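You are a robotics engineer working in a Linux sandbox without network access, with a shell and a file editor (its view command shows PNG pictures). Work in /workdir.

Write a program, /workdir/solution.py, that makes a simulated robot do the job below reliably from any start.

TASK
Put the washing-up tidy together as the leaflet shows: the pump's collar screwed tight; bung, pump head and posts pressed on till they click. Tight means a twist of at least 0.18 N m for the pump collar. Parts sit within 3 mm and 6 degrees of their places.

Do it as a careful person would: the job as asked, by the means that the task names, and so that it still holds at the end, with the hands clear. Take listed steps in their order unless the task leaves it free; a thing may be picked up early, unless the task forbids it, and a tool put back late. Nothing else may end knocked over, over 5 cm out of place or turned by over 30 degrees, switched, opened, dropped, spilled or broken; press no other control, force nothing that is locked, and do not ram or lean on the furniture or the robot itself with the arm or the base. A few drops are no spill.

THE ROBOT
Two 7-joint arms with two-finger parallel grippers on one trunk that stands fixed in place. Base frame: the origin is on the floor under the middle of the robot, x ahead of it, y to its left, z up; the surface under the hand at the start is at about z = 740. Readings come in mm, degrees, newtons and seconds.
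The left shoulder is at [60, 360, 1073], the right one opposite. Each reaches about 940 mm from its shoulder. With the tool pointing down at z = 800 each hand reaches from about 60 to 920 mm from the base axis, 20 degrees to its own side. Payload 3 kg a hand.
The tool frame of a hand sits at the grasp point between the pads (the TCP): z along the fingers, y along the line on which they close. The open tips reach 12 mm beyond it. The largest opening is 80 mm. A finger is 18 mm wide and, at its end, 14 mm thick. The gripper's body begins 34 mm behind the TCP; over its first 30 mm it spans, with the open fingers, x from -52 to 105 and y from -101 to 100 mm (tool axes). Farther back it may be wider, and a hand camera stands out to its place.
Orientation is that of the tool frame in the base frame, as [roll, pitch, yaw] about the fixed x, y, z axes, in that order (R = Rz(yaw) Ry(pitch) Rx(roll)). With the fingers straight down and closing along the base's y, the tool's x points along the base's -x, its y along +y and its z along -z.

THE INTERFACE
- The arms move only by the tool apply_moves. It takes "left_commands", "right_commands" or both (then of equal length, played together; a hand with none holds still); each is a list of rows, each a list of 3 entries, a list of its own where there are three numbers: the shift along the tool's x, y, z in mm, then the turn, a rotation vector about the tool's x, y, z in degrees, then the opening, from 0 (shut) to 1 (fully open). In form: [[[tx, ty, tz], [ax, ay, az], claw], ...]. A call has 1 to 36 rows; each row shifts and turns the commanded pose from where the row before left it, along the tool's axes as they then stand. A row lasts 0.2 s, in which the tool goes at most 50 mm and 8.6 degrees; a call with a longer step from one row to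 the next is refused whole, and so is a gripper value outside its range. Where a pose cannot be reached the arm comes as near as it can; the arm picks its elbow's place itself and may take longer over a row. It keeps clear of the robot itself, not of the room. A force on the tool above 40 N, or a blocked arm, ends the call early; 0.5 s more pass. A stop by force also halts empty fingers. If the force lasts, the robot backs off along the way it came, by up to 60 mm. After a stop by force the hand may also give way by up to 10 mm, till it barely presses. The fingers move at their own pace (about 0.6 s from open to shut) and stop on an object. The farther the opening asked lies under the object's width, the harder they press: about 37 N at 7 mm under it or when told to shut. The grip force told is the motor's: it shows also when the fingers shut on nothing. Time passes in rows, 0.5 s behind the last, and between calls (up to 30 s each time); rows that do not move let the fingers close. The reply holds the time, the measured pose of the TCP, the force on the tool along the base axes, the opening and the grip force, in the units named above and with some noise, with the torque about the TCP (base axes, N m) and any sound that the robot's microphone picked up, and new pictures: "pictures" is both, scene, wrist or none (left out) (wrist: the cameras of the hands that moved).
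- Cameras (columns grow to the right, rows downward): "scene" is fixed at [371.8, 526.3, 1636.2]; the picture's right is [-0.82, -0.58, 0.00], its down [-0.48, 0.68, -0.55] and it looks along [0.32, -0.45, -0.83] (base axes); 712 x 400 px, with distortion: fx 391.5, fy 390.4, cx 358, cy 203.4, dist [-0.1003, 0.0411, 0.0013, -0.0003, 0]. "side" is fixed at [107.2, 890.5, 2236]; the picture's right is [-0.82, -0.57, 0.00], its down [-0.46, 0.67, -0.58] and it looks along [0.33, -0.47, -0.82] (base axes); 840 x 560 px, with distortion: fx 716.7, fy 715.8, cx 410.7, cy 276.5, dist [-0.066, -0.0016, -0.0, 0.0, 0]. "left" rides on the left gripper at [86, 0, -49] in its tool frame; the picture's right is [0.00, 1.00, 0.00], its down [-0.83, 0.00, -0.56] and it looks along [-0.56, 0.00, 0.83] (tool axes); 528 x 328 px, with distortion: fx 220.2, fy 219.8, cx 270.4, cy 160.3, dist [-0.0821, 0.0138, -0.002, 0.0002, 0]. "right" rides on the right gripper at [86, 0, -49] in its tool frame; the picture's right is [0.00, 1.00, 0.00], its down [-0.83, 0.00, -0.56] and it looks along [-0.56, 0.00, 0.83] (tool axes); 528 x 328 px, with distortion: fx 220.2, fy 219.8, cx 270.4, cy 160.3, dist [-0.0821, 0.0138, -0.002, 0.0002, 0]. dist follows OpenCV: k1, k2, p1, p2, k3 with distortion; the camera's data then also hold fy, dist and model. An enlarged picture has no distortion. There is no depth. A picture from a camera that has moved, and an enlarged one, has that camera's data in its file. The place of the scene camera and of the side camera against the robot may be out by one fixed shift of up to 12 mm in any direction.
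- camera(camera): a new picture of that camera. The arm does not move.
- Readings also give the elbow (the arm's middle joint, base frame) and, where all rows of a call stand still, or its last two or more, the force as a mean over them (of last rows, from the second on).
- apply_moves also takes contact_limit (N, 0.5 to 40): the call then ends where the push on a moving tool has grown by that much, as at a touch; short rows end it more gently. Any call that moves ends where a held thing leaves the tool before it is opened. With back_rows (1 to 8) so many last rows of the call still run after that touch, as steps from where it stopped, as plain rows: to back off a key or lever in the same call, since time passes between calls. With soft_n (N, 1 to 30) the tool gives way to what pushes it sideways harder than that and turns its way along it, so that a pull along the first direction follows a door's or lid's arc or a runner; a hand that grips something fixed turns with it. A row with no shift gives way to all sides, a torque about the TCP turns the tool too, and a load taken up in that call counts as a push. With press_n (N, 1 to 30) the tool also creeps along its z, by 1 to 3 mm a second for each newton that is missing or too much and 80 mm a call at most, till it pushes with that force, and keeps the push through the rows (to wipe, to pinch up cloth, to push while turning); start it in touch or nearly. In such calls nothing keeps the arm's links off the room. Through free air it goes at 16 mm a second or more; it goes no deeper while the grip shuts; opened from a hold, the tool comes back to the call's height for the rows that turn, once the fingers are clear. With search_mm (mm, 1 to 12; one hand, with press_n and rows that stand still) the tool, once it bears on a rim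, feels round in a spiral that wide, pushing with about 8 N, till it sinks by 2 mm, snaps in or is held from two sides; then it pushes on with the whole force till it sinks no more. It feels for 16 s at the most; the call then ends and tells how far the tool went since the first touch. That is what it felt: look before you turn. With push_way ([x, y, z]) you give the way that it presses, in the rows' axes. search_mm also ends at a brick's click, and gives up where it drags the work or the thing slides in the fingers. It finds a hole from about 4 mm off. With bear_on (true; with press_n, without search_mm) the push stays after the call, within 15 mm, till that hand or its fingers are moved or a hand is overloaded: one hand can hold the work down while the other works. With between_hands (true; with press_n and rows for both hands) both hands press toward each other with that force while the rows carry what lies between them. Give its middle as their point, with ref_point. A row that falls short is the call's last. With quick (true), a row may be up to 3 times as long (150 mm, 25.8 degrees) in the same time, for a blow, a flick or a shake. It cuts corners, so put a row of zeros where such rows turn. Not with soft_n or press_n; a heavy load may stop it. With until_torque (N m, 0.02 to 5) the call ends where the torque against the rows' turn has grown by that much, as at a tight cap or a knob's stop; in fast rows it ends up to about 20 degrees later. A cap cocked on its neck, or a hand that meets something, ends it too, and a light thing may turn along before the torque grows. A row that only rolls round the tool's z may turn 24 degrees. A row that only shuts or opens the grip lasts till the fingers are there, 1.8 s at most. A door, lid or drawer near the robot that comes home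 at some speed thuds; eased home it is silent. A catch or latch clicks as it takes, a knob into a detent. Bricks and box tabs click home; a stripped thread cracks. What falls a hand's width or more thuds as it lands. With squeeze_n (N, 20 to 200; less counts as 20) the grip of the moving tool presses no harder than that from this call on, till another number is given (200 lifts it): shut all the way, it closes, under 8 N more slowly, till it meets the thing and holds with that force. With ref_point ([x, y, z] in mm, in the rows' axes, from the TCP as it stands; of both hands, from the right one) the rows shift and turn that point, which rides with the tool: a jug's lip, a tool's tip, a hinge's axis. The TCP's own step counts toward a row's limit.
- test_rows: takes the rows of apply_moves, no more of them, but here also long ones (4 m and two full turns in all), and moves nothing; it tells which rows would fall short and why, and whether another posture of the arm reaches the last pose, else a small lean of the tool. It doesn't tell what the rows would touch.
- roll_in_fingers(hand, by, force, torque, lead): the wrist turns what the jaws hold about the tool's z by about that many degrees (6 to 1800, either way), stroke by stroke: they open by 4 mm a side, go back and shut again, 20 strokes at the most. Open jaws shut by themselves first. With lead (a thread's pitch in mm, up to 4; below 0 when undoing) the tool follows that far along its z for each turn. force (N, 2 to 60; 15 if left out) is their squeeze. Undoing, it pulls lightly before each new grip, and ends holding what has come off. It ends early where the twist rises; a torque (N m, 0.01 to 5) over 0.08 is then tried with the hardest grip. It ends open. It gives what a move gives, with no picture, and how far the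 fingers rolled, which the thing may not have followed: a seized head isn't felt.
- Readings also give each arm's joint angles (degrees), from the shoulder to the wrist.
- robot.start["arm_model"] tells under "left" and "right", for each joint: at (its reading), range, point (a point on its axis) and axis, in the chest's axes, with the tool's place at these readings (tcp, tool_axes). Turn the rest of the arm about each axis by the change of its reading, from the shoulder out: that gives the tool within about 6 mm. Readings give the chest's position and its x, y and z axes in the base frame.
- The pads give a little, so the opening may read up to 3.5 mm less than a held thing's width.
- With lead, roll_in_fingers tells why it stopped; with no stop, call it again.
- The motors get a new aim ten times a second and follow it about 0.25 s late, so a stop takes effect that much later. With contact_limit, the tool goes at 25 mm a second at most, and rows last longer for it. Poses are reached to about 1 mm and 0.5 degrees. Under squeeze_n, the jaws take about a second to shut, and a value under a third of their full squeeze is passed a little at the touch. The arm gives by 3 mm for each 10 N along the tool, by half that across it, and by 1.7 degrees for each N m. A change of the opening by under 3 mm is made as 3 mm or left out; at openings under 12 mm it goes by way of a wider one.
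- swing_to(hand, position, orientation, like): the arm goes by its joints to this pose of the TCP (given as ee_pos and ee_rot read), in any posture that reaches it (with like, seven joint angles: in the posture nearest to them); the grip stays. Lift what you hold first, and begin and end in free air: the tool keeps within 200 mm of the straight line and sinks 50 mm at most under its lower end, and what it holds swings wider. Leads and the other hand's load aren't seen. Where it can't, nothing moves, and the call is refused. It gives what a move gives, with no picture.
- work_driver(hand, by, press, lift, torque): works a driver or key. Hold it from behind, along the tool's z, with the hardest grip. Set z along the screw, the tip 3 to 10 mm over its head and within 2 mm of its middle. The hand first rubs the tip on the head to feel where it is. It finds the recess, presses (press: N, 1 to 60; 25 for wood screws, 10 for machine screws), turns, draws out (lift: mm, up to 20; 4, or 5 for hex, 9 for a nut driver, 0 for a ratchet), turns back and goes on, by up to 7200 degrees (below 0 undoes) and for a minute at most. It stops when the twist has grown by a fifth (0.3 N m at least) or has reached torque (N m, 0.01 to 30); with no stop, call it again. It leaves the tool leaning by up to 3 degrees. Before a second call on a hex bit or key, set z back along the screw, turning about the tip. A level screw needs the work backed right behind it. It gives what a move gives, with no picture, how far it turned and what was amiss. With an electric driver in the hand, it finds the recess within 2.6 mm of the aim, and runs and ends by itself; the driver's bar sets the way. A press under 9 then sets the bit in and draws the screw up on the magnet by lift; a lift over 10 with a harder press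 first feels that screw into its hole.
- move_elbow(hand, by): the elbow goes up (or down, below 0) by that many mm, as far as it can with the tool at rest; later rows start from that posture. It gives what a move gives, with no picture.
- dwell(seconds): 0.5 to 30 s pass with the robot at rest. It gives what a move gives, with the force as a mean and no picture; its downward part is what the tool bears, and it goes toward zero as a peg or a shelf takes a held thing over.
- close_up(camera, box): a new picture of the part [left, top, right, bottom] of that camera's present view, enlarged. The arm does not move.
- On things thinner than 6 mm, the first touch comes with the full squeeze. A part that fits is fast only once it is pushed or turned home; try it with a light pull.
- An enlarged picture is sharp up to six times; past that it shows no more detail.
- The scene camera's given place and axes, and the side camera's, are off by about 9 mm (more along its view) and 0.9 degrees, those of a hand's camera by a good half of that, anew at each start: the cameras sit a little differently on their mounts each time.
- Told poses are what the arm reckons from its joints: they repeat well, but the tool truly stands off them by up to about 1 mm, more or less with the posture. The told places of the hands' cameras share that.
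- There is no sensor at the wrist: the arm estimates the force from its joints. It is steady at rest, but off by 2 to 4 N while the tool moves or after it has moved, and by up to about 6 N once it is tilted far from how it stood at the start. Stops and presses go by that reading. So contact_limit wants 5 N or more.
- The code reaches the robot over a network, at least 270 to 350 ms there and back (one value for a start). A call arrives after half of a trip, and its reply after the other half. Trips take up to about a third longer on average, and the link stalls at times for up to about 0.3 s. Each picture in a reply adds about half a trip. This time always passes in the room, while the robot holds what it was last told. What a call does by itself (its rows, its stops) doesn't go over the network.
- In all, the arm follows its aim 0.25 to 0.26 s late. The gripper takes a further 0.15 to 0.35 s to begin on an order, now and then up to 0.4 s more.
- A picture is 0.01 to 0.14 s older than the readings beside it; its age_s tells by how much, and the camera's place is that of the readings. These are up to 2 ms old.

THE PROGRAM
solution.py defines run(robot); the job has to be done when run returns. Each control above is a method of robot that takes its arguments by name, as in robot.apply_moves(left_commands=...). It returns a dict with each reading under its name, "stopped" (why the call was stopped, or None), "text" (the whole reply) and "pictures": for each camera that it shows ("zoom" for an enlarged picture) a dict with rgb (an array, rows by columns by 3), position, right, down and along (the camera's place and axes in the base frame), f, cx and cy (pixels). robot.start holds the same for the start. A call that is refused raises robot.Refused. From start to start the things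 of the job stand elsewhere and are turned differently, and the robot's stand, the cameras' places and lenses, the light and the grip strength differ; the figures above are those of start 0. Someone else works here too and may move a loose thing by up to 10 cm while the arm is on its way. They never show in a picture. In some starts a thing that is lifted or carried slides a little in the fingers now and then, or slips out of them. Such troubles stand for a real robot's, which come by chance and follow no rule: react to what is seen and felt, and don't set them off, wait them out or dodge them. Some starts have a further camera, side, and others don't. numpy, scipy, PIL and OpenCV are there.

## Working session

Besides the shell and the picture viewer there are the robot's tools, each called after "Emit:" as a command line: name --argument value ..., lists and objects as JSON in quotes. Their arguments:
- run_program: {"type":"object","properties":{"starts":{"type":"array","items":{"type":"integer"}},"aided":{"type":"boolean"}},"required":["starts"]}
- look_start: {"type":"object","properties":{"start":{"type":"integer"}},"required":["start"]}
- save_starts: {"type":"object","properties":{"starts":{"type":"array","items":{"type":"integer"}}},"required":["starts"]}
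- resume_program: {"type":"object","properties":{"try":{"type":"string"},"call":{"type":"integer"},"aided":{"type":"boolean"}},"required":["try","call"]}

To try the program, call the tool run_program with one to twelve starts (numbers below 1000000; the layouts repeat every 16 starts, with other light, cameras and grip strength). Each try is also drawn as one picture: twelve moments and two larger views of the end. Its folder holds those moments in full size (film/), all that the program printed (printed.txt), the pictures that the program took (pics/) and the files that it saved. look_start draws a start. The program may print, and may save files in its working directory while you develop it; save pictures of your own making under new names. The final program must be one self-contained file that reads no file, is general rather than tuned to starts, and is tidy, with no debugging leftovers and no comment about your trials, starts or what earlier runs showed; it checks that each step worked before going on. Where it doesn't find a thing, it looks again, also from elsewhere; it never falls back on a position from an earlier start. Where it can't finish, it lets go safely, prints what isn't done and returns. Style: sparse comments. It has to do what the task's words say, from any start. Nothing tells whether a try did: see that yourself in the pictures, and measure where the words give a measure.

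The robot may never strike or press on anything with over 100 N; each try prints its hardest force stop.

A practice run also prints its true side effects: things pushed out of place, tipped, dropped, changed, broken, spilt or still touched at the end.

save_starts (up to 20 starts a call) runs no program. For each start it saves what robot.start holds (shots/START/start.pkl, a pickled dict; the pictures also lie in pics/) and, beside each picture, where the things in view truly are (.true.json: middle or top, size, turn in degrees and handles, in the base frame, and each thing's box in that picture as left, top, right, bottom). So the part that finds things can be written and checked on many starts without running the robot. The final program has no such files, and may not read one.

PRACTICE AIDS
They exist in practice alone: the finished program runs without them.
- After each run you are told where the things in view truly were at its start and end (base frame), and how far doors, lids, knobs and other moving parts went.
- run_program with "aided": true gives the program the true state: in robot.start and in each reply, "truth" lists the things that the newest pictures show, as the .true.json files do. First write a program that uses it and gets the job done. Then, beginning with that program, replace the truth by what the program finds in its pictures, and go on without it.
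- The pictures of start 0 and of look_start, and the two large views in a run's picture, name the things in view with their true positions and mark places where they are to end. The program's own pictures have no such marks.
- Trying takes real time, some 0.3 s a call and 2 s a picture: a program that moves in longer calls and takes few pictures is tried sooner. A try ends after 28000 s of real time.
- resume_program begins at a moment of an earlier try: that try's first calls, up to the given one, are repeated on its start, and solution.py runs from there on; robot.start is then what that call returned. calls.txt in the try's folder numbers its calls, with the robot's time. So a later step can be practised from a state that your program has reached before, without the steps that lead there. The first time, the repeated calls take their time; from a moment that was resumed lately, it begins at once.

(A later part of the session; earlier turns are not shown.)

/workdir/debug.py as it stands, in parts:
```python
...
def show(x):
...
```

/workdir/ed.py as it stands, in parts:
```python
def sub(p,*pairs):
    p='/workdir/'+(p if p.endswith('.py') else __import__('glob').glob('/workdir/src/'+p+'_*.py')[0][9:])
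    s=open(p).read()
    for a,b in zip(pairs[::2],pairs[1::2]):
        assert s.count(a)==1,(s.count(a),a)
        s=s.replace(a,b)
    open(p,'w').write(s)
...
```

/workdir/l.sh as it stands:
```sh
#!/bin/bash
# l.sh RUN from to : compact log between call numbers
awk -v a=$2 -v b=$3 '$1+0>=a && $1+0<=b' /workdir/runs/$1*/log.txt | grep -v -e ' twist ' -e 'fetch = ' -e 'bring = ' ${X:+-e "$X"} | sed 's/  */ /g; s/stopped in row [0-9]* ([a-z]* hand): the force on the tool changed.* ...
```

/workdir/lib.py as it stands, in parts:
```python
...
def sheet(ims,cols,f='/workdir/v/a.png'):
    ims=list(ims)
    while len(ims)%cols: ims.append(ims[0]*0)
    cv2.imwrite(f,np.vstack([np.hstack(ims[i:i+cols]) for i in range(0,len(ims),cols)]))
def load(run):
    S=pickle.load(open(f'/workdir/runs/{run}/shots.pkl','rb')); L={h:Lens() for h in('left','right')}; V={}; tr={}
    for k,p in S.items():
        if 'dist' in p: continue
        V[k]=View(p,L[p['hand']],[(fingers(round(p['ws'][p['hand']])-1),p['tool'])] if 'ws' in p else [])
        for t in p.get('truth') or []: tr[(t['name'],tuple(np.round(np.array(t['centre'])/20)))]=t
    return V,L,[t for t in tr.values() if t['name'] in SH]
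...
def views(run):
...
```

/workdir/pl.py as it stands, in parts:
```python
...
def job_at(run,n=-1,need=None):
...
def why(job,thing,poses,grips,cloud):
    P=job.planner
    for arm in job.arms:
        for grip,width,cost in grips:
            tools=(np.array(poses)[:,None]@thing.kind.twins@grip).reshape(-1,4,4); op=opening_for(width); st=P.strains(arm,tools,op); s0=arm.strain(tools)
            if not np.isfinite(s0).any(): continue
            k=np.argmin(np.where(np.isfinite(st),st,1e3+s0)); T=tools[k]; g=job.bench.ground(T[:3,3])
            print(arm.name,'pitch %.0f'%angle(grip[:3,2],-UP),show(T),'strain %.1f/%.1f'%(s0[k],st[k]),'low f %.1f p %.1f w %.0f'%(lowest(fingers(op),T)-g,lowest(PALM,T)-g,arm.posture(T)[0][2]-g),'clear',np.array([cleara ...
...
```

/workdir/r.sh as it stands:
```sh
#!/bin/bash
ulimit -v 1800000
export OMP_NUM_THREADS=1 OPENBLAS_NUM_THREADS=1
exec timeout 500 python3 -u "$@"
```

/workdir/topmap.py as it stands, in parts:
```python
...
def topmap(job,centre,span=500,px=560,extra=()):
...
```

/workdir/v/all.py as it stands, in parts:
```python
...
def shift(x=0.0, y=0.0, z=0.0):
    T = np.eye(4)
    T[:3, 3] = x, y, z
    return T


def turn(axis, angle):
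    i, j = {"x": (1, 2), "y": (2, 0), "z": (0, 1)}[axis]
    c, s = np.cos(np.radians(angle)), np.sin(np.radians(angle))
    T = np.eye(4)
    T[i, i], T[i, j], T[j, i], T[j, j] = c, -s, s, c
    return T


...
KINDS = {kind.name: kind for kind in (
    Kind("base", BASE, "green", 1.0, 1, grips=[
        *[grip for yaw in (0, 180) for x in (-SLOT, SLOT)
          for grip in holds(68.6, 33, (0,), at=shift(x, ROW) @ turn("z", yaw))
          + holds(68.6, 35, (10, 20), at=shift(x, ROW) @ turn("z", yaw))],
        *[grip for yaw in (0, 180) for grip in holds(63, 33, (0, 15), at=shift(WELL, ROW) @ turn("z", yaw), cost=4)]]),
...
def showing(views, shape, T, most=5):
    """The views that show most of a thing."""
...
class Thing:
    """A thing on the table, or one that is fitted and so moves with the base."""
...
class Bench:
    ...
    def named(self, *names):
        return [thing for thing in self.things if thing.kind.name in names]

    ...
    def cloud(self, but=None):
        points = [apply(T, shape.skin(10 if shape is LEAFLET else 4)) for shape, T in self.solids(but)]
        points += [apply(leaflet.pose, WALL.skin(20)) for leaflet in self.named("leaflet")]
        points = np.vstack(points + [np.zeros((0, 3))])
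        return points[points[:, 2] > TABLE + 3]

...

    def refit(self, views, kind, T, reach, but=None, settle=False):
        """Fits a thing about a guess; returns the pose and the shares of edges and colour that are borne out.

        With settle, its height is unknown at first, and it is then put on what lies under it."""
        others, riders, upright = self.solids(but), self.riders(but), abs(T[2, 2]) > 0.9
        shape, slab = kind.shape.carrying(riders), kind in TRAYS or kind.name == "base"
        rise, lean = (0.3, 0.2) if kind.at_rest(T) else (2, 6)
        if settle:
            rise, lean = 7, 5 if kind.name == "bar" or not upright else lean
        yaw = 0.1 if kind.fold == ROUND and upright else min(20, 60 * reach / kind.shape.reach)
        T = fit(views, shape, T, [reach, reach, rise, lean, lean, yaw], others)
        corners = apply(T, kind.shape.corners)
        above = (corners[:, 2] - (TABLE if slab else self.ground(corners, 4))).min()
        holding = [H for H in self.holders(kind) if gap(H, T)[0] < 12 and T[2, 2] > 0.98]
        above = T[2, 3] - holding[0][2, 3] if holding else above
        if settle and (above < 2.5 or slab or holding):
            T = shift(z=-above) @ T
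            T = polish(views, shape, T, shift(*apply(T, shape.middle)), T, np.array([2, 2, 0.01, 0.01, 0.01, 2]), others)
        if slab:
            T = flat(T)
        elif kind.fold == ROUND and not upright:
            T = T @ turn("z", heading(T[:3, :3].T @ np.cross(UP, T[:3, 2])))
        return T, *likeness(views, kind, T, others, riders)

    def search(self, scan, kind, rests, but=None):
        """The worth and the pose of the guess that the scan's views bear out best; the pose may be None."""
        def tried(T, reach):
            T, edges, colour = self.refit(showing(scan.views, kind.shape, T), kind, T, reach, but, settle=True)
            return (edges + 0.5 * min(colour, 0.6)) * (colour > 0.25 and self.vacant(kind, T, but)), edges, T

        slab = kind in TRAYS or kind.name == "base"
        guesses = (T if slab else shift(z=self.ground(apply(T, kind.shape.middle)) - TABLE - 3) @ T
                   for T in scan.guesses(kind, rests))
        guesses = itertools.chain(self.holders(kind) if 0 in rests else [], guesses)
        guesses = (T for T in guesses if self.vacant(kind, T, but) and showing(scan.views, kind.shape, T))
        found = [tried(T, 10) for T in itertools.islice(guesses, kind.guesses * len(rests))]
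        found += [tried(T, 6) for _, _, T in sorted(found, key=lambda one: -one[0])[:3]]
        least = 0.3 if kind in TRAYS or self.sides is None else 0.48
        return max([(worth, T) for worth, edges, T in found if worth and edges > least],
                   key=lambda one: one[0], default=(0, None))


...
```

```bash
cd /workdir; cat > t.py <<'EOF'
import pickle, sys
f=open('runs/025_start27/views.pkl','rb'); n=0
while True:
    try: v=pickle.load(f)
    except EOFError: break
    n+=1
    if 48<=n<=57:
        print(n,[ (t['centre'],t['yaw']) for t in v['truth'] if t['name']=='tidy base'])
EOF
./r.sh t.py; grep -n TROUBLE runs/025_start27/log.txt | awk '{$1=$1};1' | cut -c1-90 | tail -32
```

```text
48 [([490.0, 101.0, 758.0], -90.0)]
49 [([490.0, 101.0, 758.0], -90.0)]
50 [([490.0, 101.0, 758.0], -90.0)]
51 [([490.0, 101.0, 758.0], -90.0)]
52 [([490.0, 101.0, 758.0], -90.0)]
53 [([505.0, 93.0, 758.0], -83.0)]
54 [([505.0, 93.0, 758.0], -83.0)]
55 [([505.0, 93.0, 758.0], -83.0)]
56 [([505.0, 93.0, 758.0], -83.0)]
57 [([505.0, 93.0, 758.0], -83.0)]
581: 775 1558 TROUBLE the head cannot be put down as it is held
585: 775 1558 TROUBLE the head cannot be put down as it is held
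632: 825 1657 TROUBLE the divider slipped out of the fingers
644: 840 1683 TROUBLE the divider was not where it had been seen
654: 849 1700 TROUBLE the divider was not where it had been seen
738: 951 1894 TROUBLE the divider was not where it had been seen
747: 960 1915 TROUBLE the divider was not where it had been seen
756: 969 1935 TROUBLE the divider was not where it had been seen
765: 978 1948 TROUBLE the divider was not where it had been seen
774: 987 1969 TROUBLE the divider was not where it had been seen
805:1021 2036 TROUBLE the divider slipped out of the fingers
856:1102 2168 TROUBLE the cup slipped out of the fingers
912:1173 2304 TROUBLE the post slipped out of the fingers
954:1220 2390 TROUBLE the post slipped out of the fingers
981:1253 2446 TROUBLE the base is not where it was
983:1259 2464 TROUBLE no camera can look at [ 366. -334. 740.]
992:1265 2483 TROUBLE the base is not where it was
994:1271 2501 TROUBLE no camera can look at [ 368. -335. 740.]
1011:1288 2536 TROUBLE the base is not where it was
1013:1294 2554 TROUBLE no camera can look at [ 367. -334. 740.]
1038:1320 2612 TROUBLE the base is not where it was
1040:1326 2630 TROUBLE no camera can look at [ 367. -335. 740.]
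1057:1343 2666 TROUBLE the base is not where it was
1059:1349 2684 TROUBLE no camera can look at [ 367. -334. 740.]
1068:1355 2702 TROUBLE the base is not where it was
1070:1361 2718 TROUBLE no camera can look at [ 365. -337. 740.]
1089:1393 2775 TROUBLE the hand missed the post
1142:1461 2907 TROUBLE the left arm fell short of its aim
1146:1463 2910 TROUBLE the left arm fell short of its aim
1153:1468 2920 TROUBLE the left arm fell short of its aim
1168:1484 2952 TROUBLE the bar slipped out of the fingers
1212:1613 3140 TROUBLE the bar does not go into its place
```

```bash
cd /workdir; grep -e TROUBLE -e DROPPED -e 'GAVE UP' runs/025_start26/log.txt | awk '{$1=$1};1' | cut -c1-90 | uniq -c -f2 | head -50
```

```text
      1 155 266 DROPPED bung <572.5 218.2 811.3 t39.2 y124.0>
      1 155 266 TROUBLE the bung slipped out of the fingers
      1 228 412 DROPPED flask <798.2 357.3 994.3 t16.0 y159.9>
      1 228 412 TROUBLE the flask slipped out of the fingers
      1 293 527 DROPPED tube <683.7 165.4 968.9 t6.4 y120.1>
      1 293 527 TROUBLE the tube slipped out of the fingers
     11 299 535 TROUBLE the tube lies where neither hand can take it
      1 359 656 GAVE UP 2
      1 379 694 DROPPED collar <689.1 236.3 871.3 t0.3 y147.5>
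      1 379 694 TROUBLE the collar slipped out of the fingers
      1 454 900 DROPPED head <721.5 294.6 855.8 t0.1 y147.6>
      1 454 900 TROUBLE the head slipped out of the fingers
     11 460 909 TROUBLE the head lies where neither hand can take it
      1 520 1042 GAVE UP 4
      1 542 1088 DROPPED divider <674.0 -49.5 893.7 t17.7 y-60.9>
      1 542 1088 TROUBLE the divider slipped out of the fingers
      1 544 1094 TROUBLE the right arm fell short of its aim
      1 550 1107 TROUBLE the divider has to be taken another way
      2 590 1191 TROUBLE the divider slipped out of the fingers
      1 648 1289 DROPPED divider <525.1 -113.8 882.0 t8.2 y-50.6>
      1 648 1289 TROUBLE the divider slipped out of the fingers
      1 687 1356 TROUBLE the divider was not where it had been seen
      1 729 1437 DROPPED cup <486.0 74.2 885.6 t0.1 y71.3>
      1 729 1437 TROUBLE the cup slipped out of the fingers
      1 777 1524 DROPPED post <716.6 -100.9 936.9 t12.2 y-104.8>
      1 777 1524 TROUBLE the post slipped out of the fingers
      1 844 1644 DROPPED post <506.2 -17.0 873.1 t44.5 y-141.9>
      1 844 1644 TROUBLE the post slipped out of the fingers
      2 914 1767 TROUBLE the left arm fell short of its aim
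      1 943 1820 DROPPED bar <625.2 -116.8 873.0 t1.7 y-60.8>
      1 943 1820 TROUBLE the bar slipped out of the fingers
     11 951 1835 TROUBLE the bar lies where neither hand can take it
      1 1013 1956 GAVE UP 10
```

```bash
cd /workdir; cat pl.py; cat topmap.py; X='~ apply' ./l.sh 025_start26 293 300 170 | head -12;  X='~ apply' ./l.sh 025_start26 454 461 170 | head -8; X='~ apply' ./l.sh 025_start26 943 952 170 | head -8; grep -n -A22 'survey = ' runs/025_start26/log.txt | head -22 | cut -c1-80
```

```text
from lib import *
import types,sys
exec(open('debug.py').read().split('def show')[1].join(['def show','']).split('def err')[0])
def job_at(run,n=-1,need=None):
    f=open(glob.glob(f'/workdir/runs/{run}*')[0]+'/views.pkl','rb'); ds=[]
    while True:
        try: d=pickle.load(f); d.pop('jpg'); ds.append(d)
        except EOFError: break
    d=ds[n if n<0 else n-1]
    if need: d=[d for d in ds if any(k==need for k,T in d['things'])][-1]
    job=Job(types.SimpleNamespace(start=pickle.load(open('shots/0/start.pkl','rb'))))
    job.bench.things=[Thing(KINDS[k],T) for k,T in d['things']]; job.bench.sides=np.array([[-1,0,340],[1,0,-1100],[0,1,-600],[0,-1,-520.]]); job.base=job.bench.named('base')[0]
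    return job
def why(job,thing,poses,grips,cloud):
    P=job.planner
    for arm in job.arms:
        for grip,width,cost in grips:
            tools=(np.array(poses)[:,None]@thing.kind.twins@grip).reshape(-1,4,4); op=opening_for(width); st=P.strains(arm,tools,op); s0=arm.strain(tools)
            if not np.isfinite(s0).any(): continue
            k=np.argmin(np.where(np.isfinite(st),st,1e3+s0)); T=tools[k]; g=job.bench.ground(T[:3,3])
            print(arm.name,'pitch %.0f'%angle(grip[:3,2],-UP),show(T),'strain %.1f/%.1f'%(s0[k],st[k]),'low f %.1f p %.1f w %.0f'%(lowest(fingers(op),T)-g,lowest(PALM,T)-g,arm.posture(T)[0][2]-g),'clear',np.array([clearance(*b,cloud) for b in arm.bodies(T,op)]),'crowd %.1f'%P.crowding(arm,T,op,cloud))
if __name__=='__main__':
    for run in sys.argv[1:]:
        job=job_at(run,need='bung'); b=job.bench.named('bung')[0]; print(run,show(b))
        why(job,b,[b.pose],b.kind.grips,job.bench.cloud())
from pl import *
def topmap(job,centre,span=500,px=560,extra=()):
    im=np.full((px,px,3),235,np.uint8); s=px/span
    def uv(p): return np.int32(np.c_[px/2-(p[:,1]-centre[1])*s,px/2-(p[:,0]-centre[0])*s])
    hs=[(apply(T,h),t) for t in job.bench.things for T in [t.pose] for h in t.kind.shape.hulls]
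    for h,t in sorted(hs,key=lambda a:a[0][:,2].max()):
        z=h[:,2].max()-TABLE; c=cv2.applyColorMap(np.uint8([[min(255,z*1.6)]]),cv2.COLORMAP_JET)[0,0].tolist()
        cv2.fillConvexPoly(im,cv2.convexHull(uv(h)),c); cv2.polylines(im,[cv2.convexHull(uv(h))],True,(255,255,255),1)
    for sh,T in extra:
        for h in sh.hulls: cv2.polylines(im,[cv2.convexHull(uv(apply(T,h)))],True,(0,0,0),1)
    return im
if __name__=='__main__':
    ims=[]
    for run in sys.argv[1:]:
        job=job_at(run,need='bung'); b=job.bench.named('bung')[0]
        T=min([b.pose@t@g for g,w,c in b.kind.grips for t in b.kind.twins],key=lambda T:T[2,2])
        ims.append(topmap(job,b.middle,extra=[(PALM,T),(fingers(28),T)]))
    sheet(ims,2)
293 527 DROPPED tube <683.7 165.4 968.9 t6.4 y120.1>
293 527 TROUBLE the tube slipped out of the fingers
293 527 seek tube<679.6 170.0 868.4 t3.4 y-179.9>
299 535 search = (1.05 <700.8 210.2 743.4 t82.9 y25.1>) tube 
299 535 fit_part 2
299 535 fetch tube
299 535 fitting = (None True) 
299 535 TROUBLE the tube lies where neither hand can take it
299 535 seek tube<700.8 210.2 743.4 t82.9 y25.1>
454 900 DROPPED head <721.5 294.6 855.8 t0.1 y147.6>
454 900 TROUBLE the head slipped out of the fingers
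454 900 seek head<720.9 294.9 833.0 t0.4 y87.9>
460 909 search = (0.98 <729.5 336.3 751.0 t78.4 y-11.3>) head 
460 909 fit_part 4
460 909 fetch head
460 909 fitting = (None True) 
460 909 TROUBLE the head lies where neither hand can take it
943 1820 DROPPED bar <625.2 -116.8 873.0 t1.7 y-60.8>
943 1820 TROUBLE the bar slipped out of the fingers
943 1820 seek bar<604.7 -79.4 856.4 t1.5 y119.2>
951 1835 search = (1.23 <576.5 -178.5 750.1 t87.4 y109.5>) bar [2s]
951 1835 fit_part 10
951 1835 fetch bar
951 1835 fitting = (None True) [3s]
951 1835 TROUBLE the bar lies where neither hand can take it
21:  58   71 survey = None 
22-            base<704.8 94.4 740.0 t0.0 y-35.6>
23-            leaflet<1016.0 -74.3 740.0 t0.0 y-89.4>
24-            pump tray<750.1 450.0 740.0 t0.0 y-90.4>
25-            rail tray<767.0 -231.8 740.0 t0.0 y-86.8>
26-            flask<911.0 538.1 743.0 t0.0 y66.5>
27-            cup<482.9 -37.5 743.0 t0.0 y7.5>
28-            divider<753.4 -272.4 745.0 t0.0 y-87.4>
29-            divider<748.3 -192.2 745.0 t0.0 y-87.3>
30-            tube<823.8 398.9 749.0 t0.0 y-90.4>
31-            collar<789.1 506.5 745.0 t0.0 y7.5>
32-            head<691.8 484.7 745.0 t0.0 y25.0>
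33-            bung<788.3 436.6 755.3 t82.2 y146.3>
34-            post<862.6 -257.0 745.0 t0.1 y-86.9>
35-            post<868.4 -311.8 745.0 t0.0 y7.5>
36-            bar<672.7 -236.7 752.0 t3.1 y92.9>
37-            [ 2.  -1.9 -8.9  0.   0.1  0.3] [-3.9  0.5 10.7  0.  -0.4 -0.3] [
38-  58   71 centre_base
39-  58   71   pick base<704.8 94.4 740.0 t0.0 y-35.6> Move(3.7 right w69 <677.5
40-  61  105       refit base 0.78/0.72 moved [ 1.2  2.2  0.   0.   0.  -0. ]
41-  61  105     sight = True base<707.1 95.5 740.0 t0.0 y-35.6> truth-est [-1.1
42-  63  110     ~ apply 9 [676.3 103.8 802.6] F [-1.7, -1.0, 2.5] T -0.03 w 80.
```

```bash
cd /workdir; cat > t.py <<'EOF'
from topmap import *
f=open('runs/025_start26/views.pkl','rb'); ds=[]
while True:
    try: d=pickle.load(f); d.pop('jpg'); ds.append(d)
    except EOFError: break
ims=[]
for name,p in (('tube',(700.8,210.2)),('head',(729.5,336.3)),('bar',(576.5,-178.5))):
    n=[i for i,d in enumerate(ds) if any(k==name and np.linalg.norm(T[:2,3]-p)<0.3 for k,T in d['things'])]
    print(name,n[:2])
    job=job_at('025_start26',n[0]+1) if n else None
    if not n:
        n=[i for i,d in enumerate(ds) if any(k==name and np.linalg.norm(T[:2,3]-p)<3 for k,T in d['things'])]; job=job_at('025_start26',n[0]+1)
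    t=job.bench.named(name)[0]; print(show(t),n[0]+1)
    ims.append(topmap(job,t.middle,px=420))
sheet(ims,3)
EOF
./r.sh t.py
```

```text
tube []
tube<700.6 210.6 743.6 t83.1 y25.0> 92
head []
head<729.2 336.2 750.9 t77.9 y-9.7> 125
bar []Traceback (most recent call last):
  File "/workdir/t.py", line 12, in <module>
    n=[i for i,d in enumerate(ds) if any(k==name and np.linalg.norm(T[:2,3]-p)<3 for k,T in d['things'])]; job=job_at('025_start26',n[0]+1)
                                                                                                                                    ~^^^
IndexError: list index out of range
```

View /workdir/v/a.png

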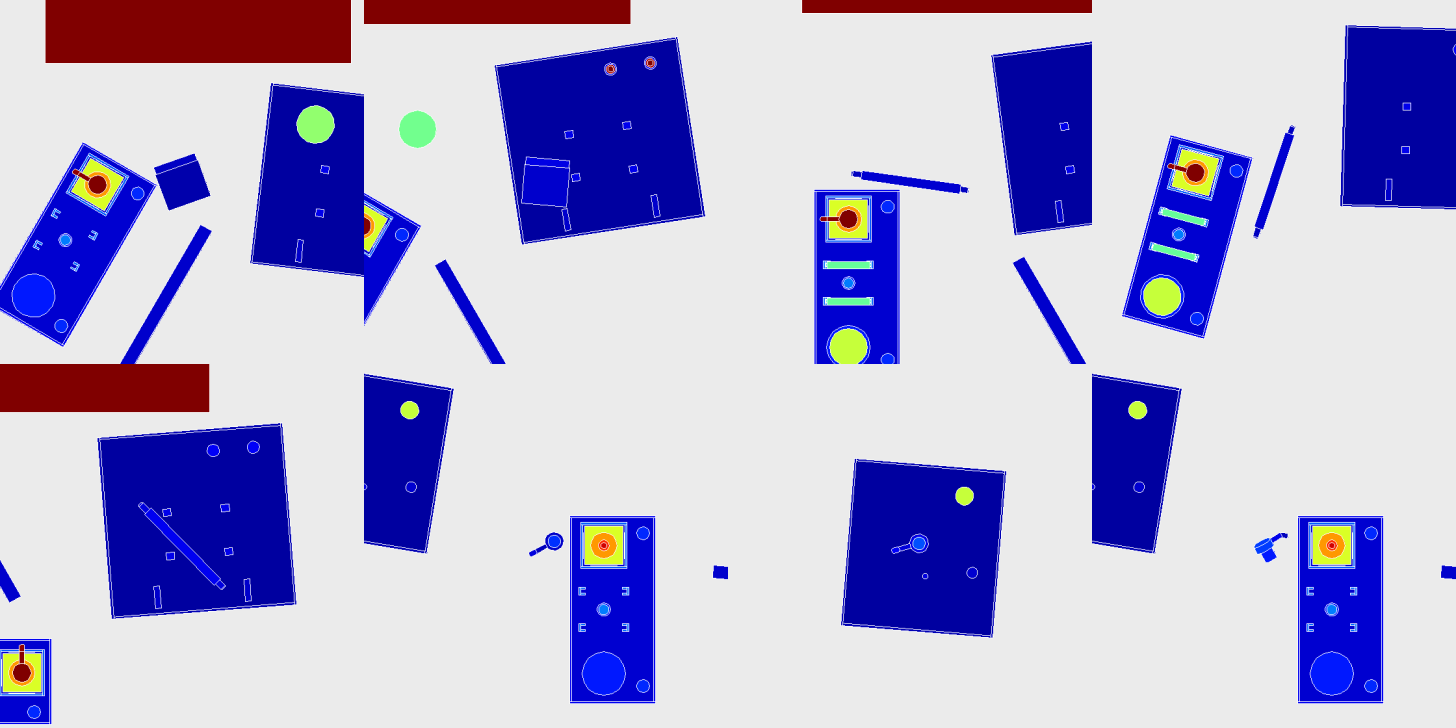

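```bash
cd /workdir; cat > t.py <<'EOF'
from topmap import *
f=open('runs/025_start26/views.pkl','rb'); ds=[]
while True:
    try: d=pickle.load(f); d.pop('jpg'); ds.append(d)
    except EOFError: break
ims=[]
for name,p in (('tube',(700.8,210.2)),('head',(729.5,336.3)),('bar',(576.5,-178.5))):
    n=[i for i,d in enumerate(ds) if any(k==name and np.linalg.norm(T[:2,3]-p)<3 for k,T in d['things'])]
    if not n:
        job=job_at('025_start26',-1); T=shift(576.5,-178.5,750.1)@turn('z',109.5)@turn('x',87.4); job.bench.things.append(Thing(KINDS['bar'],T)); print([ (t['centre'],t['yaw'],t['tilt'],t['size']) for t in ds[-1]['truth'] if t['name']=='bamboo bar'])
    else: job=job_at('025_start26',n[0]+1)
    t=job.bench.named(name)[0]; print(show(t),n[:1])
    ims.append(topmap(job,t.middle,px=420))
    why(job,t,[t.pose],t.kind.grips[-2:] if name=='bar' else [],job.bench.cloud())
sheet(ims,3)
EOF
./r.sh t.py
```

```text
tube<700.6 210.6 743.6 t83.1 y25.0> [91]
head<729.2 336.2 750.9 t77.9 y-9.7> [124]
[([584.0, -176.0, 749.0], -71.0, 90, [236.0, 18.0, 12.0])]
bar<576.5 -178.5 750.1 t87.4 y109.5> []
left pitch 90 <581.9 -176.6 755.4 t2.6 y109.5> strain 2.3/2.3 low f 1.8 p 46.2 w 221 clear [ 7. 30. 30.] crowd 0.0
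right pitch 90 <581.9 -176.6 755.4 t2.6 y109.5> strain 4.2/4.2 low f 1.8 p 46.2 w 218 clear [ 7. 30. 30.] crowd 0.0
right pitch 90 <581.9 -176.6 755.4 t2.6 y-70.5> strain 0.8/0.8 low f 1.8 p 46.2 w 218 clear [ 7. 30. 30.] crowd 0.0
```

View /workdir/v/a.png

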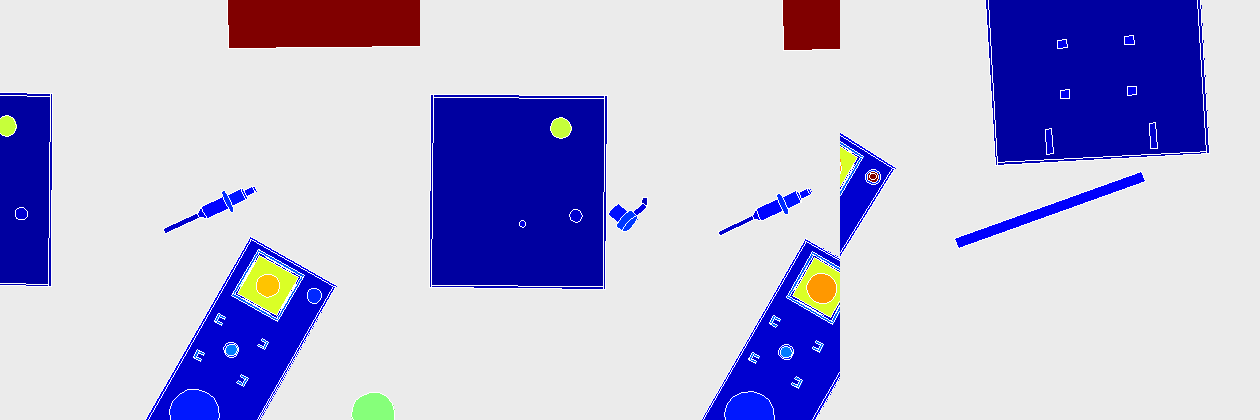

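```bash
cd /workdir; X='~ apply' ./l.sh 025_start27 825 1021 150 | grep -e refit -e sight -e search -e TROUBLE -e 'survey' -e 'pick ' | head -50; echo; X='~ apply' ./l.sh 025_start26 542 700 150 | grep -e refit -e sight -e search -e TROUBLE -e 'survey' -e 'pick ' -e thud -e DROP| head -50
```

```text
825 1657 TROUBLE the divider slipped out of the fingers
831 1665 search = (1.13 <694.8 -134.4 747.7 t84.6 y-85.3>) divider 
831 1665 pick divider<694.8 -134.4 747.7 t84.6 y-85.3> Move(6.5 right w62 <685.6 -184.3 762.6 t21.4 y-100.6> -> <434.3 42.1 741.9 t86.0 y-60.0>)
834 1673 refit divider 0.41/0.63 moved [-0.2 -2.1 -1.8 1.6 -0. -0.1]
834 1673 sight = False divider<694.8 -134.4 747.7 t84.6 y-85.3> truth-est [-4.3 9.1 8.4] tilt 104 dyaw -17.7 
840 1683 search = (1.17 <692.0 -134.3 748.0 t84.5 y-78.9>) divider 
840 1683 TROUBLE the divider was not where it had been seen
840 1683 pick divider<692.0 -134.3 748.0 t84.5 y-78.9> Move(6.6 right w62 <682.6 -184.2 763.1 t21.6 y-100.9> -> <434.3 42.1 741.9 t86.0 y-60.0>)
843 1691 refit divider 0.44/0.64 moved [-0.3 -2. -2.3 4. -0.2 -0.4]
843 1691 sight = False divider<692.0 -134.3 748.0 t84.5 y-78.9> truth-est [-1.4 9. 8. ] tilt 104 dyaw -24.1 
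849 1700 search = (1.15 <684.0 -187.1 748.2 t87.1 y45.5>) divider 
849 1700 TROUBLE the divider was not where it had been seen
849 1700 pick divider<708.7 -240.6 745.0 t0.0 y-79.4> Move(13.0 right w62 <706.7 -230.0 801.0 t58.0 y-79.4> -> <422.9 30.7 741.9 t86.0 y-30.0>)
852 1710 refit divider 0.72/0.90 moved [ 0.2 1.6 -0. -0. -0. -0. ]
852 1710 sight = True divider<710.3 -240.5 745.0 t0.0 y-79.4> truth-est [-0.3 -0.5 0.6] tilt 0 dyaw 0.4 
861 1726 pick = None w 61.2 j [ 19 51 8 86 -63 80 -42] 
869 1742 refit divider 0.76/0.70 moved [ 0.1 -0.7 1.4 0.4 -0. -0. ]
869 1742 sight = True divider<424.4 29.3 741.9 t85.7 y-30.4> truth-est [-0.4 -0.4 -0.2] tilt 85 dyaw -0.6 
869 1742 pick divider<424.4 29.3 741.9 t85.7 y-30.4> Move(33.6 left w62 <471.9 1.4 756.5 t46.7 y149.5> -> <393.4 -345.3 753.0 t0.0 y-50.9>)
874 1756 refit divider 0.75/0.88 moved [ 0.1 -0.7 0.1 0.8 -0. -0.1]
874 1756 sight = True divider<424.2 28.7 741.8 t85.7 y-31.2> truth-est [ 0.1 0.5 -0.2] tilt 85 dyaw 0.2 
883 1772 pick = None w 61.4 j [31 54 10 81 -2 92 10] 
886 1779 refit base 0.62/0.81 moved [0.9 1.7 0. 0. 0. 0. ]
886 1779 sight = True base<366.5 -333.9 740.0 t0.0 y129.2> truth-est [ 0.5 -1.1 -1.5] tilt 1 dyaw -0.2 
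896 1793 pick bar<620.8 -216.9 752.0 t0.6 y-79.0> Move(2.1 right w18 <628.8 -258.2 765.5 t0.6 y-79.0> -> <540.0 135.0 740.0 t0.0 y-90.0>)
901 1805 refit bar 0.88/0.10 moved [-0.3 1.4 -0. -0. 0. 0. ]
901 1805 sight = True bar<622.2 -216.3 752.0 t0.6 y-79.0> truth-est [-1.2 -0.7 0. ] tilt 0 dyaw -0.0 
910 1820 pick = None w 16.9 j [-30 42 39 117 -44 36 -62] 
918 1835 refit bar 0.94/0.18 moved [ 0.1 -0. -0. -0. -0. -0.1]
918 1835 sight = True bar<540.0 135.8 741.0 t0.5 y-89.9> truth-est [ 0.1 -0.9 -1. ] tilt 0 dyaw -0.1 
918 1835 pick cup<675.8 -49.6 740.0 t0.0 y7.5> Move(0.0 left w52 <675.8 -49.6 802.0 t0.0 y52.5> -> <675.0 60.0 740.0 t0.0 y0.0>)
923 1846 refit cup 0.96/0.72 moved [ 0. -0.6 0. -0. -0. -0. ]
923 1846 sight = True cup<675.9 -50.3 740.0 t0.0 y7.5> truth-est [0.1 0.2 0.1] tilt 0 dyaw 3.5 
932 1862 pick = None w 51.1 j [ 28 52 8 77 -8 51 -90] 
940 1875 refit cup 0.97/0.67 moved [-1.2 0.4 -0. -0. -0. -0. ]
940 1875 sight = True cup<674.9 59.7 740.0 t0.0 y0.2> truth-est [0.1 0.3 0.1] tilt 0 dyaw 3.8 
940 1875 pick divider<684.0 -187.1 748.2 t87.1 y45.5> Move(18.0 right w63 <687.9 -155.7 761.7 t19.9 y171.4> -> <418.7 -15.0 741.9 t86.0 y0.0>)
945 1886 refit divider 0.42/0.92 moved [-0.4 5.4 -2.8 4.6 0.2 -0.2]
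945 1886 sight = False divider<684.0 -187.1 748.2 t87.1 y45.5> truth-est [-3.3 0.1 9.2] tilt 104 dyaw 31.5 
951 1894 search = (1.14 <684.0 -186.8 747.4 t86.2 y68.3>) divider 
951 1894 TROUBLE the divider was not where it had been seen
951 1894 pick divider<684.0 -186.8 747.4 t86.2 y68.3> Move(12.3 right w63 <688.2 -155.6 758.8 t1.0 y-7.9> -> <418.7 -15.0 741.9 t86.0 y0.0>)
954 1903 refit divider 0.45/0.88 moved [-0.2 13.7 -0.2 12.2 0.2 -0.8]
954 1903 sight = False divider<684.0 -186.8 747.4 t86.2 y68.3> truth-est [-3.3 -0.3 9.5] tilt 104 dyaw 8.7 
960 1915 search = (1.15 <683.9 -187.0 747.7 t86.5 y59.8>) divider 
960 1915 TROUBLE the divider was not where it had been seen
960 1915 pick divider<683.9 -187.0 747.7 t86.5 y59.8> Move(12.4 right w63 <688.0 -155.8 758.9 t1.5 y-7.8> -> <418.7 -15.0 741.9 t86.0 y-0.0>)
963 1924 refit divider 0.48/0.90 moved [-0.3 12.9 0.5 12. 0.3 -0.7]
963 1924 sight = False divider<683.9 -187.0 747.7 t86.5 y59.8> truth-est [-3.2 -0. 9.4] tilt 104 dyaw 17.2 
969 1935 search = (1.16 <683.7 -187.1 748.2 t87.0 y43.1>) divider 

542 1088 DROPPED divider <674.0 -49.5 893.7 t17.7 y-60.9>
542 1088 TROUBLE the divider slipped out of the fingers
544 1094 TROUBLE the right arm fell short of its aim
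547 1098 search = (1.22 <742.0 -96.1 742.2 t84.7 y118.1>) divider 
547 1098 pick divider<753.4 -272.4 745.0 t0.0 y-87.4> Move(12.1 right w62 <753.4 -272.4 800.0 t30.0 y92.6> -> <581.0 119.0 753.0 t0.0 y150.2>)
550 1107 refit divider 0.91/0.60 moved [-0.2 3.6 0. -0. 0. 0.6]
550 1107 sight = True divider<757.0 -272.1 745.0 t0.0 y-86.8> truth-est [-0. -1.9 0.6] tilt 0 dyaw -0.2 
550 1107 TROUBLE the divider has to be taken another way
550 1107 pick divider<757.0 -272.1 745.0 t0.0 y-86.8> Move(15.9 right w62 <756.4 -261.6 801.0 t39.0 y-86.8> -> <581.0 119.0 753.0 t0.0 y-29.8>)
554 1121 refit divider 0.80/0.91 moved [ 1.2 0.5 0. 0. 0. -0. ]
554 1121 sight = True divider<757.6 -273.2 745.0 t0.0 y-86.8> truth-est [-0.6 -0.8 0.6] tilt 0 dyaw -0.2 
563 1136 pick = None w 61.6 j [ 10 53 9 77 -49 70 -51] 
566 1145 refit base 0.77/0.70 moved [ 1.5 -4.5 0. 0. 0. -2.5]
566 1145 sight = True base<554.2 125.6 740.0 t0.0 y147.8> truth-est [-0.2 -0.6 -0.5] tilt 0 dyaw 0.2 
576 1159 pick divider<742.0 -96.1 742.2 t84.7 y118.1> Move(4.7 right w62 <722.8 -49.1 757.7 t18.7 y-67.4> -> <494.3 -197.9 741.9 t86.0 y-60.0>)
579 1167 refit divider 0.79/0.85 moved [-0.1 -1. -0.9 1.1 -0. -0.1]
579 1167 sight = True divider<743.3 -96.5 742.1 t84.7 y117.0> truth-est [-1. 0.4 -1. ] tilt 85 dyaw -5.0 
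588 1182 pick = None w 61.4 j [ 15 60 19 72 -42 60 -61] 
590 1191 TROUBLE the divider slipped out of the fingers
596 1198 search = (1.26 <526.5 -174.3 742.1 t85.5 y-22.4>) divider 
596 1198 pick divider<526.5 -174.3 742.1 t85.5 y-22.4> Move(4.7 right w62 <575.2 -189.5 757.0 t19.5 y162.3> -> <494.3 -197.9 741.9 t86.0 y-60.0>)
599 1203 refit divider 0.87/0.88 moved [ 0.1 0. 0. -0.1 -0. 0. ]
599 1203 sight = True divider<526.6 -174.3 742.0 t85.5 y-22.3> truth-est [ 0.5 -1.4 -0.5] tilt 85 dyaw 5.3 
608 1218 pick = None w 61.4 j [ 0 36 16 114 1 48 32] 
616 1230 refit divider 0.88/0.89 moved [ 0. -1.2 -1.2 0. 0. -0. ]
616 1230 sight = True divider<493.8 -197.8 741.9 t86.1 y-62.5> truth-est [ 0.5 -1.1 -0.1] tilt 85 dyaw 2.5 
616 1230 pick divider<493.8 -197.8 741.9 t86.1 y-62.5> Move(15.3 right w62 <521.5 -245.5 756.6 t28.1 y-60.0> -> <539.5 149.1 753.0 t0.0 y-32.2>)
619 1238 refit divider 0.79/0.68 moved [ 0.1 0.7 0.7 0.3 -0. -0. ]
619 1238 sight = True divider<494.7 -198.1 741.9 t86.1 y-62.7> truth-est [-0.3 -0.7 -0. ] tilt 85 dyaw 2.7 
628 1253 TROUBLE the divider slipped out of the fingers
634 1263 search = (1.24 <493.1 -197.0 742.2 t85.6 y-66.1>) divider 
634 1263 pick divider<493.1 -197.0 742.2 t85.6 y-66.1> Move(15.2 right w62 <520.8 -244.5 757.3 t27.6 y-60.2> -> <539.5 149.1 753.0 t0.0 y-32.2>)
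637 1270 refit divider 0.64/0.43 moved [ 0.2 0.3 1.7 -0.5 -0. 0. ]
637 1270 sight = True divider<494.2 -198.2 742.1 t85.5 y-65.7> truth-est [-0.2 -0.8 -0.6] tilt 85 dyaw 5.7 
646 1285 pick = None w 61.4 j [ -33 34 38 132 7 34 -124] 
648 1289 DROPPED divider <525.1 -113.8 882.0 t8.2 y-50.6>
648 1289 TROUBLE the divider slipped out of the fingers
656 1304 search = (1.25 <503.6 -83.2 742.4 t86.3 y-75.7>) divider 
656 1304 pick divider<503.6 -83.2 742.4 t86.3 y-75.7> Move(5.0 right w62 <527.5 -128.6 754.4 t0.9 y-62.4> -> <494.3 -197.9 741.9 t86.0 y-60.0>)
661 1316 refit divider 0.70/0.67 moved [ 0.1 1.7 1.1 -0.6 -0. 0. ]
661 1316 sight = True divider<505.6 -83.4 742.4 t86.3 y-75.0> truth-est [-1.5 -0. -0.4] tilt 85 dyaw 13.0 
670 1331 pick = None w 61.4 j [ -4 32 26 129 -32 27 -70] 
678 1342 refit divider 0.74/0.71 moved [ 0.1 0.1 0.8 0.1 -0. 0. ]
678 1342 sight = True divider<494.5 -199.0 741.9 t86.2 y-62.0> truth-est [-1.1 -0.8 -0. ] tilt 85 dyaw 2.0 
678 1342 pick divider<494.5 -199.0 741.9 t86.2 y-62.0> Move(15.3 right w62 <522.0 -246.9 756.5 t28.2 y-60.2> -> <539.5 149.1 753.0 t0.0 y-32.2>)
681 1346 refit divider 0.48/0.42 moved [-0. -0.1 -0.4 0.1 -0. -0. ]
681 1346 sight = False divider<494.5 -199.0 741.9 t86.2 y-62.0> truth-est [-1.1 -0.8 -0. ] tilt 85 dyaw 2.0 
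687 1356 search = (1.17 <492.7 -198.3 742.0 t85.7 y-63.6>) divider 
687 1356 TROUBLE the divider was not where it had been seen
687 1356 pick divider<492.7 -198.3 742.0 t85.7 y-63.6> Move(15.2 right w62 <520.3 -245.9 757.1 t27.7 y-60.0> -> <539.5 149.1 753.0 t0.0 y-32.2>)
```

```bash
cd /workdir; cat lib.py; cat ed.py; sed -n '/^def hunt/,/^class Lens/p' src/c_vision.py; cat build.sh
```

```text
import glob,pickle,json,time,os
os.environ['OMP_NUM_THREADS']='1'
exec(compile(''.join(open(f).read() for f in sorted(glob.glob('/workdir/src/[a-z]_*.py'))),'/workdir/v/all.py','exec'))
open('/workdir/v/all.py','w').write(''.join(open(f).read() for f in sorted(glob.glob('/workdir/src/[a-z]_*.py'))))
np.set_printoptions(suppress=True,precision=2,linewidth=200)
SH={'tidy base':BASE,'square soap flask':FLASK,'pump tube':TUBE,'sponge divider':DIVIDER,'brush holder':CUP,'bamboo bar':BAR,'pump collar':COLLAR,'pump head':HEAD,'drain bung':BUNG,'rail post':POST,'pump insert':PUMP_TRAY,'rail insert':RAIL_TRAY,'tidy leaflet':LEAFLET}
def overlay(v,items,sc=1,col=(255,0,255),name='',others=()):
    im=cv2.resize(v.rgb[:,:,::-1],None,fx=sc,fy=sc,interpolation=cv2.INTER_CUBIC)
    for sh,T in items:
        _,uv,_=v.outline(sh,T,others,1500)
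        for u in np.round((uv+.5)*sc-.5).astype(int): im[u[1]:u[1]+1+(sc>1.6),u[0]:u[0]+1+(sc>1.6)]=col
    im=im[::-1,::-1].copy(); cv2.putText(im,name,(3,14),0,.5,(0,255,255),1)
    return im
def sheet(ims,cols,f='/workdir/v/a.png'):
    ims=list(ims)
    while len(ims)%cols: ims.append(ims[0]*0)
    cv2.imwrite(f,np.vstack([np.hstack(ims[i:i+cols]) for i in range(0,len(ims),cols)]))
def load(run):
    S=pickle.load(open(f'/workdir/runs/{run}/shots.pkl','rb')); L={h:Lens() for h in('left','right')}; V={}; tr={}
    for k,p in S.items():
        if 'dist' in p: continue
        V[k]=View(p,L[p['hand']],[(fingers(round(p['ws'][p['hand']])-1),p['tool'])] if 'ws' in p else [])
        for t in p.get('truth') or []: tr[(t['name'],tuple(np.round(np.array(t['centre'])/20)))]=t
    return V,L,[t for t in tr.values() if t['name'] in SH]
def truepose(t,tilt=None):
    sh=SH[t['name']]; T=turn('z',t['yaw']); mid=sh.middle.copy()
    if t['name']=='pump head': mid=np.array([0,-13,14])
    if t['name']=='tidy leaflet': mid=np.array([0,0,133])
    if tilt is not None: T=T@tilt
    return shift(*(np.array(t['centre'])-T[:3,:3]@mid))@T
NM={'tidy base':'base','square soap flask':'flask','pump tube':'tube','sponge divider':'divider','brush holder':'cup','bamboo bar':'bar','pump collar':'collar','pump head':'head','drain bung':'bung','rail post':'post','pump insert':'pump tray','rail insert':'rail tray','tidy leaflet':'leaflet'}
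def views(run):
    out={}; f=open(glob.glob(f'/workdir/runs/{run}*')[0]+'/views.pkl','rb'); L={h:Lens() for h in('left','right')}
    while True:
        try: d=pickle.load(f)
        except EOFError: break
        d['pic']['rgb']=cv2.imdecode(d['jpg'],1); v=View(d['pic'],L[d['hand']],[(fingers(round(d['width'])),d['at'])]); v.d=d; v.n=len(out)+1; out[v.n]=v
        L[d['hand']].offset=d['offset']
        if d['wood'] is not None: L[d['hand']].wood=d['wood']
    return out,L
MN={v:k for k,v in NM.items()}
def sub(p,*pairs):
    p='/workdir/'+(p if p.endswith('.py') else __import__('glob').glob('/workdir/src/'+p+'_*.py')[0][9:])
    s=open(p).read()
    for a,b in zip(pairs[::2],pairs[1::2]):
        assert s.count(a)==1,(s.count(a),a)
        s=s.replace(a,b)
    open(p,'w').write(s)
def between(p,a,b,new):
    p='/workdir/'+(p if p.endswith('.py') else __import__('glob').glob('/workdir/src/'+p+'_*.py')[0][9:])
    s=open(p).read(); assert s.count(a)==1,(s.count(a),a); i=s.index(a); j=s.index(b,i) if b else len(s)
    open(p,'w').write(s[:i]+new+s[j:])
def hunt(views, shape, T, frame, doubt, others):
    """Coarse to fine search for the pose whose outline lies on edges; doubt is the range along and about the frame."""
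    doubt = np.array(doubt, float)
    held, reach, total = inv(frame) @ T, doubt.copy(), np.zeros(6)
    for count in (3000, 1000, 600, 400, 400, 400):
        here = frame @ step(total)
        tries = SAMPLES[:count] * reach
        score, blurs = -0.02 * (((total + tries) / doubt) ** 2).sum(1), []
        for view in views:
            points, uv, normals = view.outline(shape, here @ held, others, 170)
            if len(uv) < 8:
                continue
            flow = view.flow(points, here)
            travel = np.sqrt(((flow * reach) ** 2).sum((1, 2)).mean())
            blurs.append(1.2 * 2 ** int(np.clip(np.log2(travel / 5), 0, 3)))
            moved = (uv + 0.5).astype(np.float32) + np.float32(tries @ flow.reshape(-1, 6).T).reshape(count, -1, 2)
            u, v = np.moveaxis(np.clip(moved.astype(int), 0, view.size - 1), -1, 0)
            score += view.support(blurs[-1])[view.bin(normals), v, u].sum(1) / 120 / (len(uv) + 30)
        total += tries[score.argmax()]
        reach *= 0.45
        if count < 1000 and max(blurs, default=0) < 1.3:
            break
    return frame @ step(total) @ held


def polish(views, shape, T, frame, prior, sigma, others=(), lenses=(), spans=(3, 2, 2)):
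    """Least squares on the edges, drawn toward a prior pose by sigma; the given lenses' offsets are fitted too."""
    held = inv(frame) @ prior
    weights = np.concatenate([sigma] + [lens.SIGMA for lens in lenses]) ** -2.0
    for span in spans:
        here = T @ inv(held)
        H = np.diag(weights)
        g = -weights * np.concatenate([unstep(inv(frame) @ here)] + [lens.offset for lens in lenses])
        for view in views:
            points, uv, normals = view.outline(shape, T, others, 900)
            if len(uv) < 8:
                continue
            offsets, clear = view.nearest_edge(uv, normals, span)
            J = np.zeros((len(uv), len(g)))
            J[:, :6] = np.einsum("nij,ni->nj", view.flow(points, here), normals)
            if view.lens in lenses:
                k = 6 + 6 * lenses.index(view.lens)
                J[:, k:k + 6] = -np.einsum("nij,ni->nj", view.flow(points, view.camera), normals)
            scale = max(0.6, span / 3.5)
            # Neighbouring points share their errors, and the shapes are true to about a quarter of a millimetre.
            noise = max(scale, 0.25 * view.f / np.linalg.norm(points.mean(0) - view.camera[:3, 3]))
            w = clear / (1 + (offsets / scale) ** 2) ** 2 / noise ** 2 * min(0.15, 25 / len(uv))
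            H += J.T @ (J * w[:, None])
            g += J.T @ (w * offsets)
        change = np.linalg.solve(H, g)
        T = here @ step(change[:6]) @ held
        for k, lens in enumerate(lenses):
            lens.offset = lens.offset + change[6 + 6 * k:12 + 6 * k]
    return T


def fit(views, shape, T, doubt, others=(), frame=None):
    """The pose within the doubt of T that fits the views best."""
    if frame is None:
        frame = shift(*apply(T, shape.middle))
    return polish(views, shape, hunt(views, shape, T, frame, doubt, others), frame, T, np.array(doubt) / 2, others)


class Lens:
#!/bin/bash
cd /workdir
if [ "$1" = final ]; then cat src/[a-z]_*.py > solution.py; else cat src/[a-z]_*.py debug.py $1 > solution.py; fi
python3 -m py_compile solution.py && wc -l solution.py; rm -rf __pycache__
```

```bash
cd /workdir; cat > t.py <<'EOF'
from ed import *
sub('d','''    def refit(self, views, kind, T, reach, but=None, settle=False):
        """Fits a thing about a guess; returns the pose and the shares of edges and colour that are borne out.

        With settle, its height is unknown at first, and it is then put on what lies under it."""''',
'''    def refit(self, views, kind, T, reach, but=None, settle=0):
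        """Fits a thing about a guess; returns the pose and the shares of edges and colour that are borne out.

        With settle, its height is unknown at first, a lying thing may lean by that many degrees, and it is then
        put on what lies under it."""''',
'rise, lean = 7, 5 if kind.name == "bar" or not upright else lean','rise, lean = 7, settle if kind.name == "bar" or not upright else lean',
'''        def tried(T, reach):
            T, edges, colour = self.refit(showing(scan.views, kind.shape, T), kind, T, reach, but, settle=True)''',
'''        def tried(T, reach, lean):
            T, edges, colour = self.refit(showing(scan.views, kind.shape, T), kind, T, reach, but, settle=lean)''',
'''[tried(T, 10) for T in itertools.islice(guesses, kind.guesses * len(rests))]
        found += [tried(T, 6) for _, _, T in sorted(found, key=lambda one: -one[0])[:3]]''',
'''[tried(T, 10, 5) for T in itertools.islice(guesses, kind.guesses * len(rests))]
        for reach, lean in [(10, 20)] * (max(rests) > 0) + [(6, 5)]:
            found += [tried(T, reach, lean) for _, _, T in sorted(found, key=lambda one: -one[0])[:3]]''')
EOF
./r.sh t.py; grep -n 'divider' runs/025_start27/log.txt | sed -n '1,200p' | grep -e inspect | head -3; cat > t.py <<'EOF'
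from pl import *
V,L=views('025_start27')
# find views taken while seeking the propped divider
for n,v in V.items():
    ds=[t for t in v.d['truth'] if t['name']=='sponge divider' and t['tilt']==104]
    if ds: print(n,v.d['hand'],ds[0]['centre'],ds[0]['yaw'],[k for k,T in v.d['things']].count('divider'),end=' | ')
    if ds and n>250: break
EOF
./r.sh t.py | cut -c1-1500
```

```text
668: 864 1734       inspect = v190 divider<423.3 31.1 764.8 t85.3 y-27.9> held [ 0.4  0.6 -0.4  0.  -0.6  0.3] m 1.00 truth-est [ 0.6 -1.4  0.6] tilt 86 dyaw 1.9 
687: 886 1779     inspect = v193 divider<392.4 -344.7 788.2 t0.9 y-51.2> held [-0.1 -0.3 -0.6  0.1  0.9 -0.3] m 0.90 truth-est [0.3 1.1 0.4] tilt 0 dyaw 0.2 
787:1002 2001       inspect = v217 divider<418.9 -14.3 766.1 t86.2 y1.1> held [-0.  0.  0.  0. -0.  0.] m 0.15 truth-est [-0.3  0.2  9.8] tilt 105 dyaw -10.1 
181 right [685.0, -156.0, 759.0] 77.0 1 | 182 right [685.0, -156.0, 759.0] 77.0 1 | 183 right [685.0, -156.0, 759.0] 77.0 2 | 184 right [685.0, -156.0, 759.0] 77.0 1 | 185 right [685.0, -156.0, 759.0] 77.0 1 | 186 right [685.0, -156.0, 759.0] 77.0 2 | 187 right [685.0, -156.0, 759.0] 77.0 1 | 188 right [685.0, -156.0, 759.0] 77.0 1 | 189 right [685.0, -156.0, 759.0] 77.0 2 | 190 right [685.0, -156.0, 759.0] 77.0 2 | 191 right [685.0, -156.0, 759.0] 77.0 2 | 192 left [685.0, -156.0, 759.0] 77.0 2 | 193 left [685.0, -156.0, 759.0] 77.0 2 | 194 left [685.0, -156.0, 759.0] 77.0 2 | 195 right [685.0, -156.0, 759.0] 77.0 2 | 196 right [685.0, -156.0, 759.0] 77.0 2 | 197 right [685.0, -156.0, 759.0] 77.0 2 | 198 left [685.0, -156.0, 759.0] 77.0 2 | 199 left [685.0, -156.0, 759.0] 77.0 2 | 200 left [685.0, -156.0, 759.0] 77.0 2 | 201 right [685.0, -156.0, 759.0] 77.0 2 | 202 right [685.0, -156.0, 759.0] 77.0 1 | 203 right [685.0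, -156.0, 759.0] 77.0 1 | 204 right [685.0, -156.0, 759.0] 77.0 2 | 205 right [685.0, -156.0, 759.0] 77.0 1 | 206 right [685.0, -156.0, 759.0] 77.0 1 | 207 right [685.0, -156.0, 759.0] 77.0 2 | 208 right [685.0, -156.0, 759.0] 77.0 1 | 209 right [685.0, -156.0, 759.0] 77.0 1 | 210 right [685.0, -156.0, 759.0] 77.0 2 | 211 right [685.0, -156.0, 759.0] 77.0 1 | 212 right [685.0, -156.0, 759.0] 77.0 1 | 213 right [685.0, -156.0, 759.0] 77.0 2 | 214 right [685.0, -156.0, 759.0] 77.0 1 | 215 right [685.0, -156.0, 759.0] 77.0 1 | 216 right [685.0, -156.0, 759.0] 77.
```

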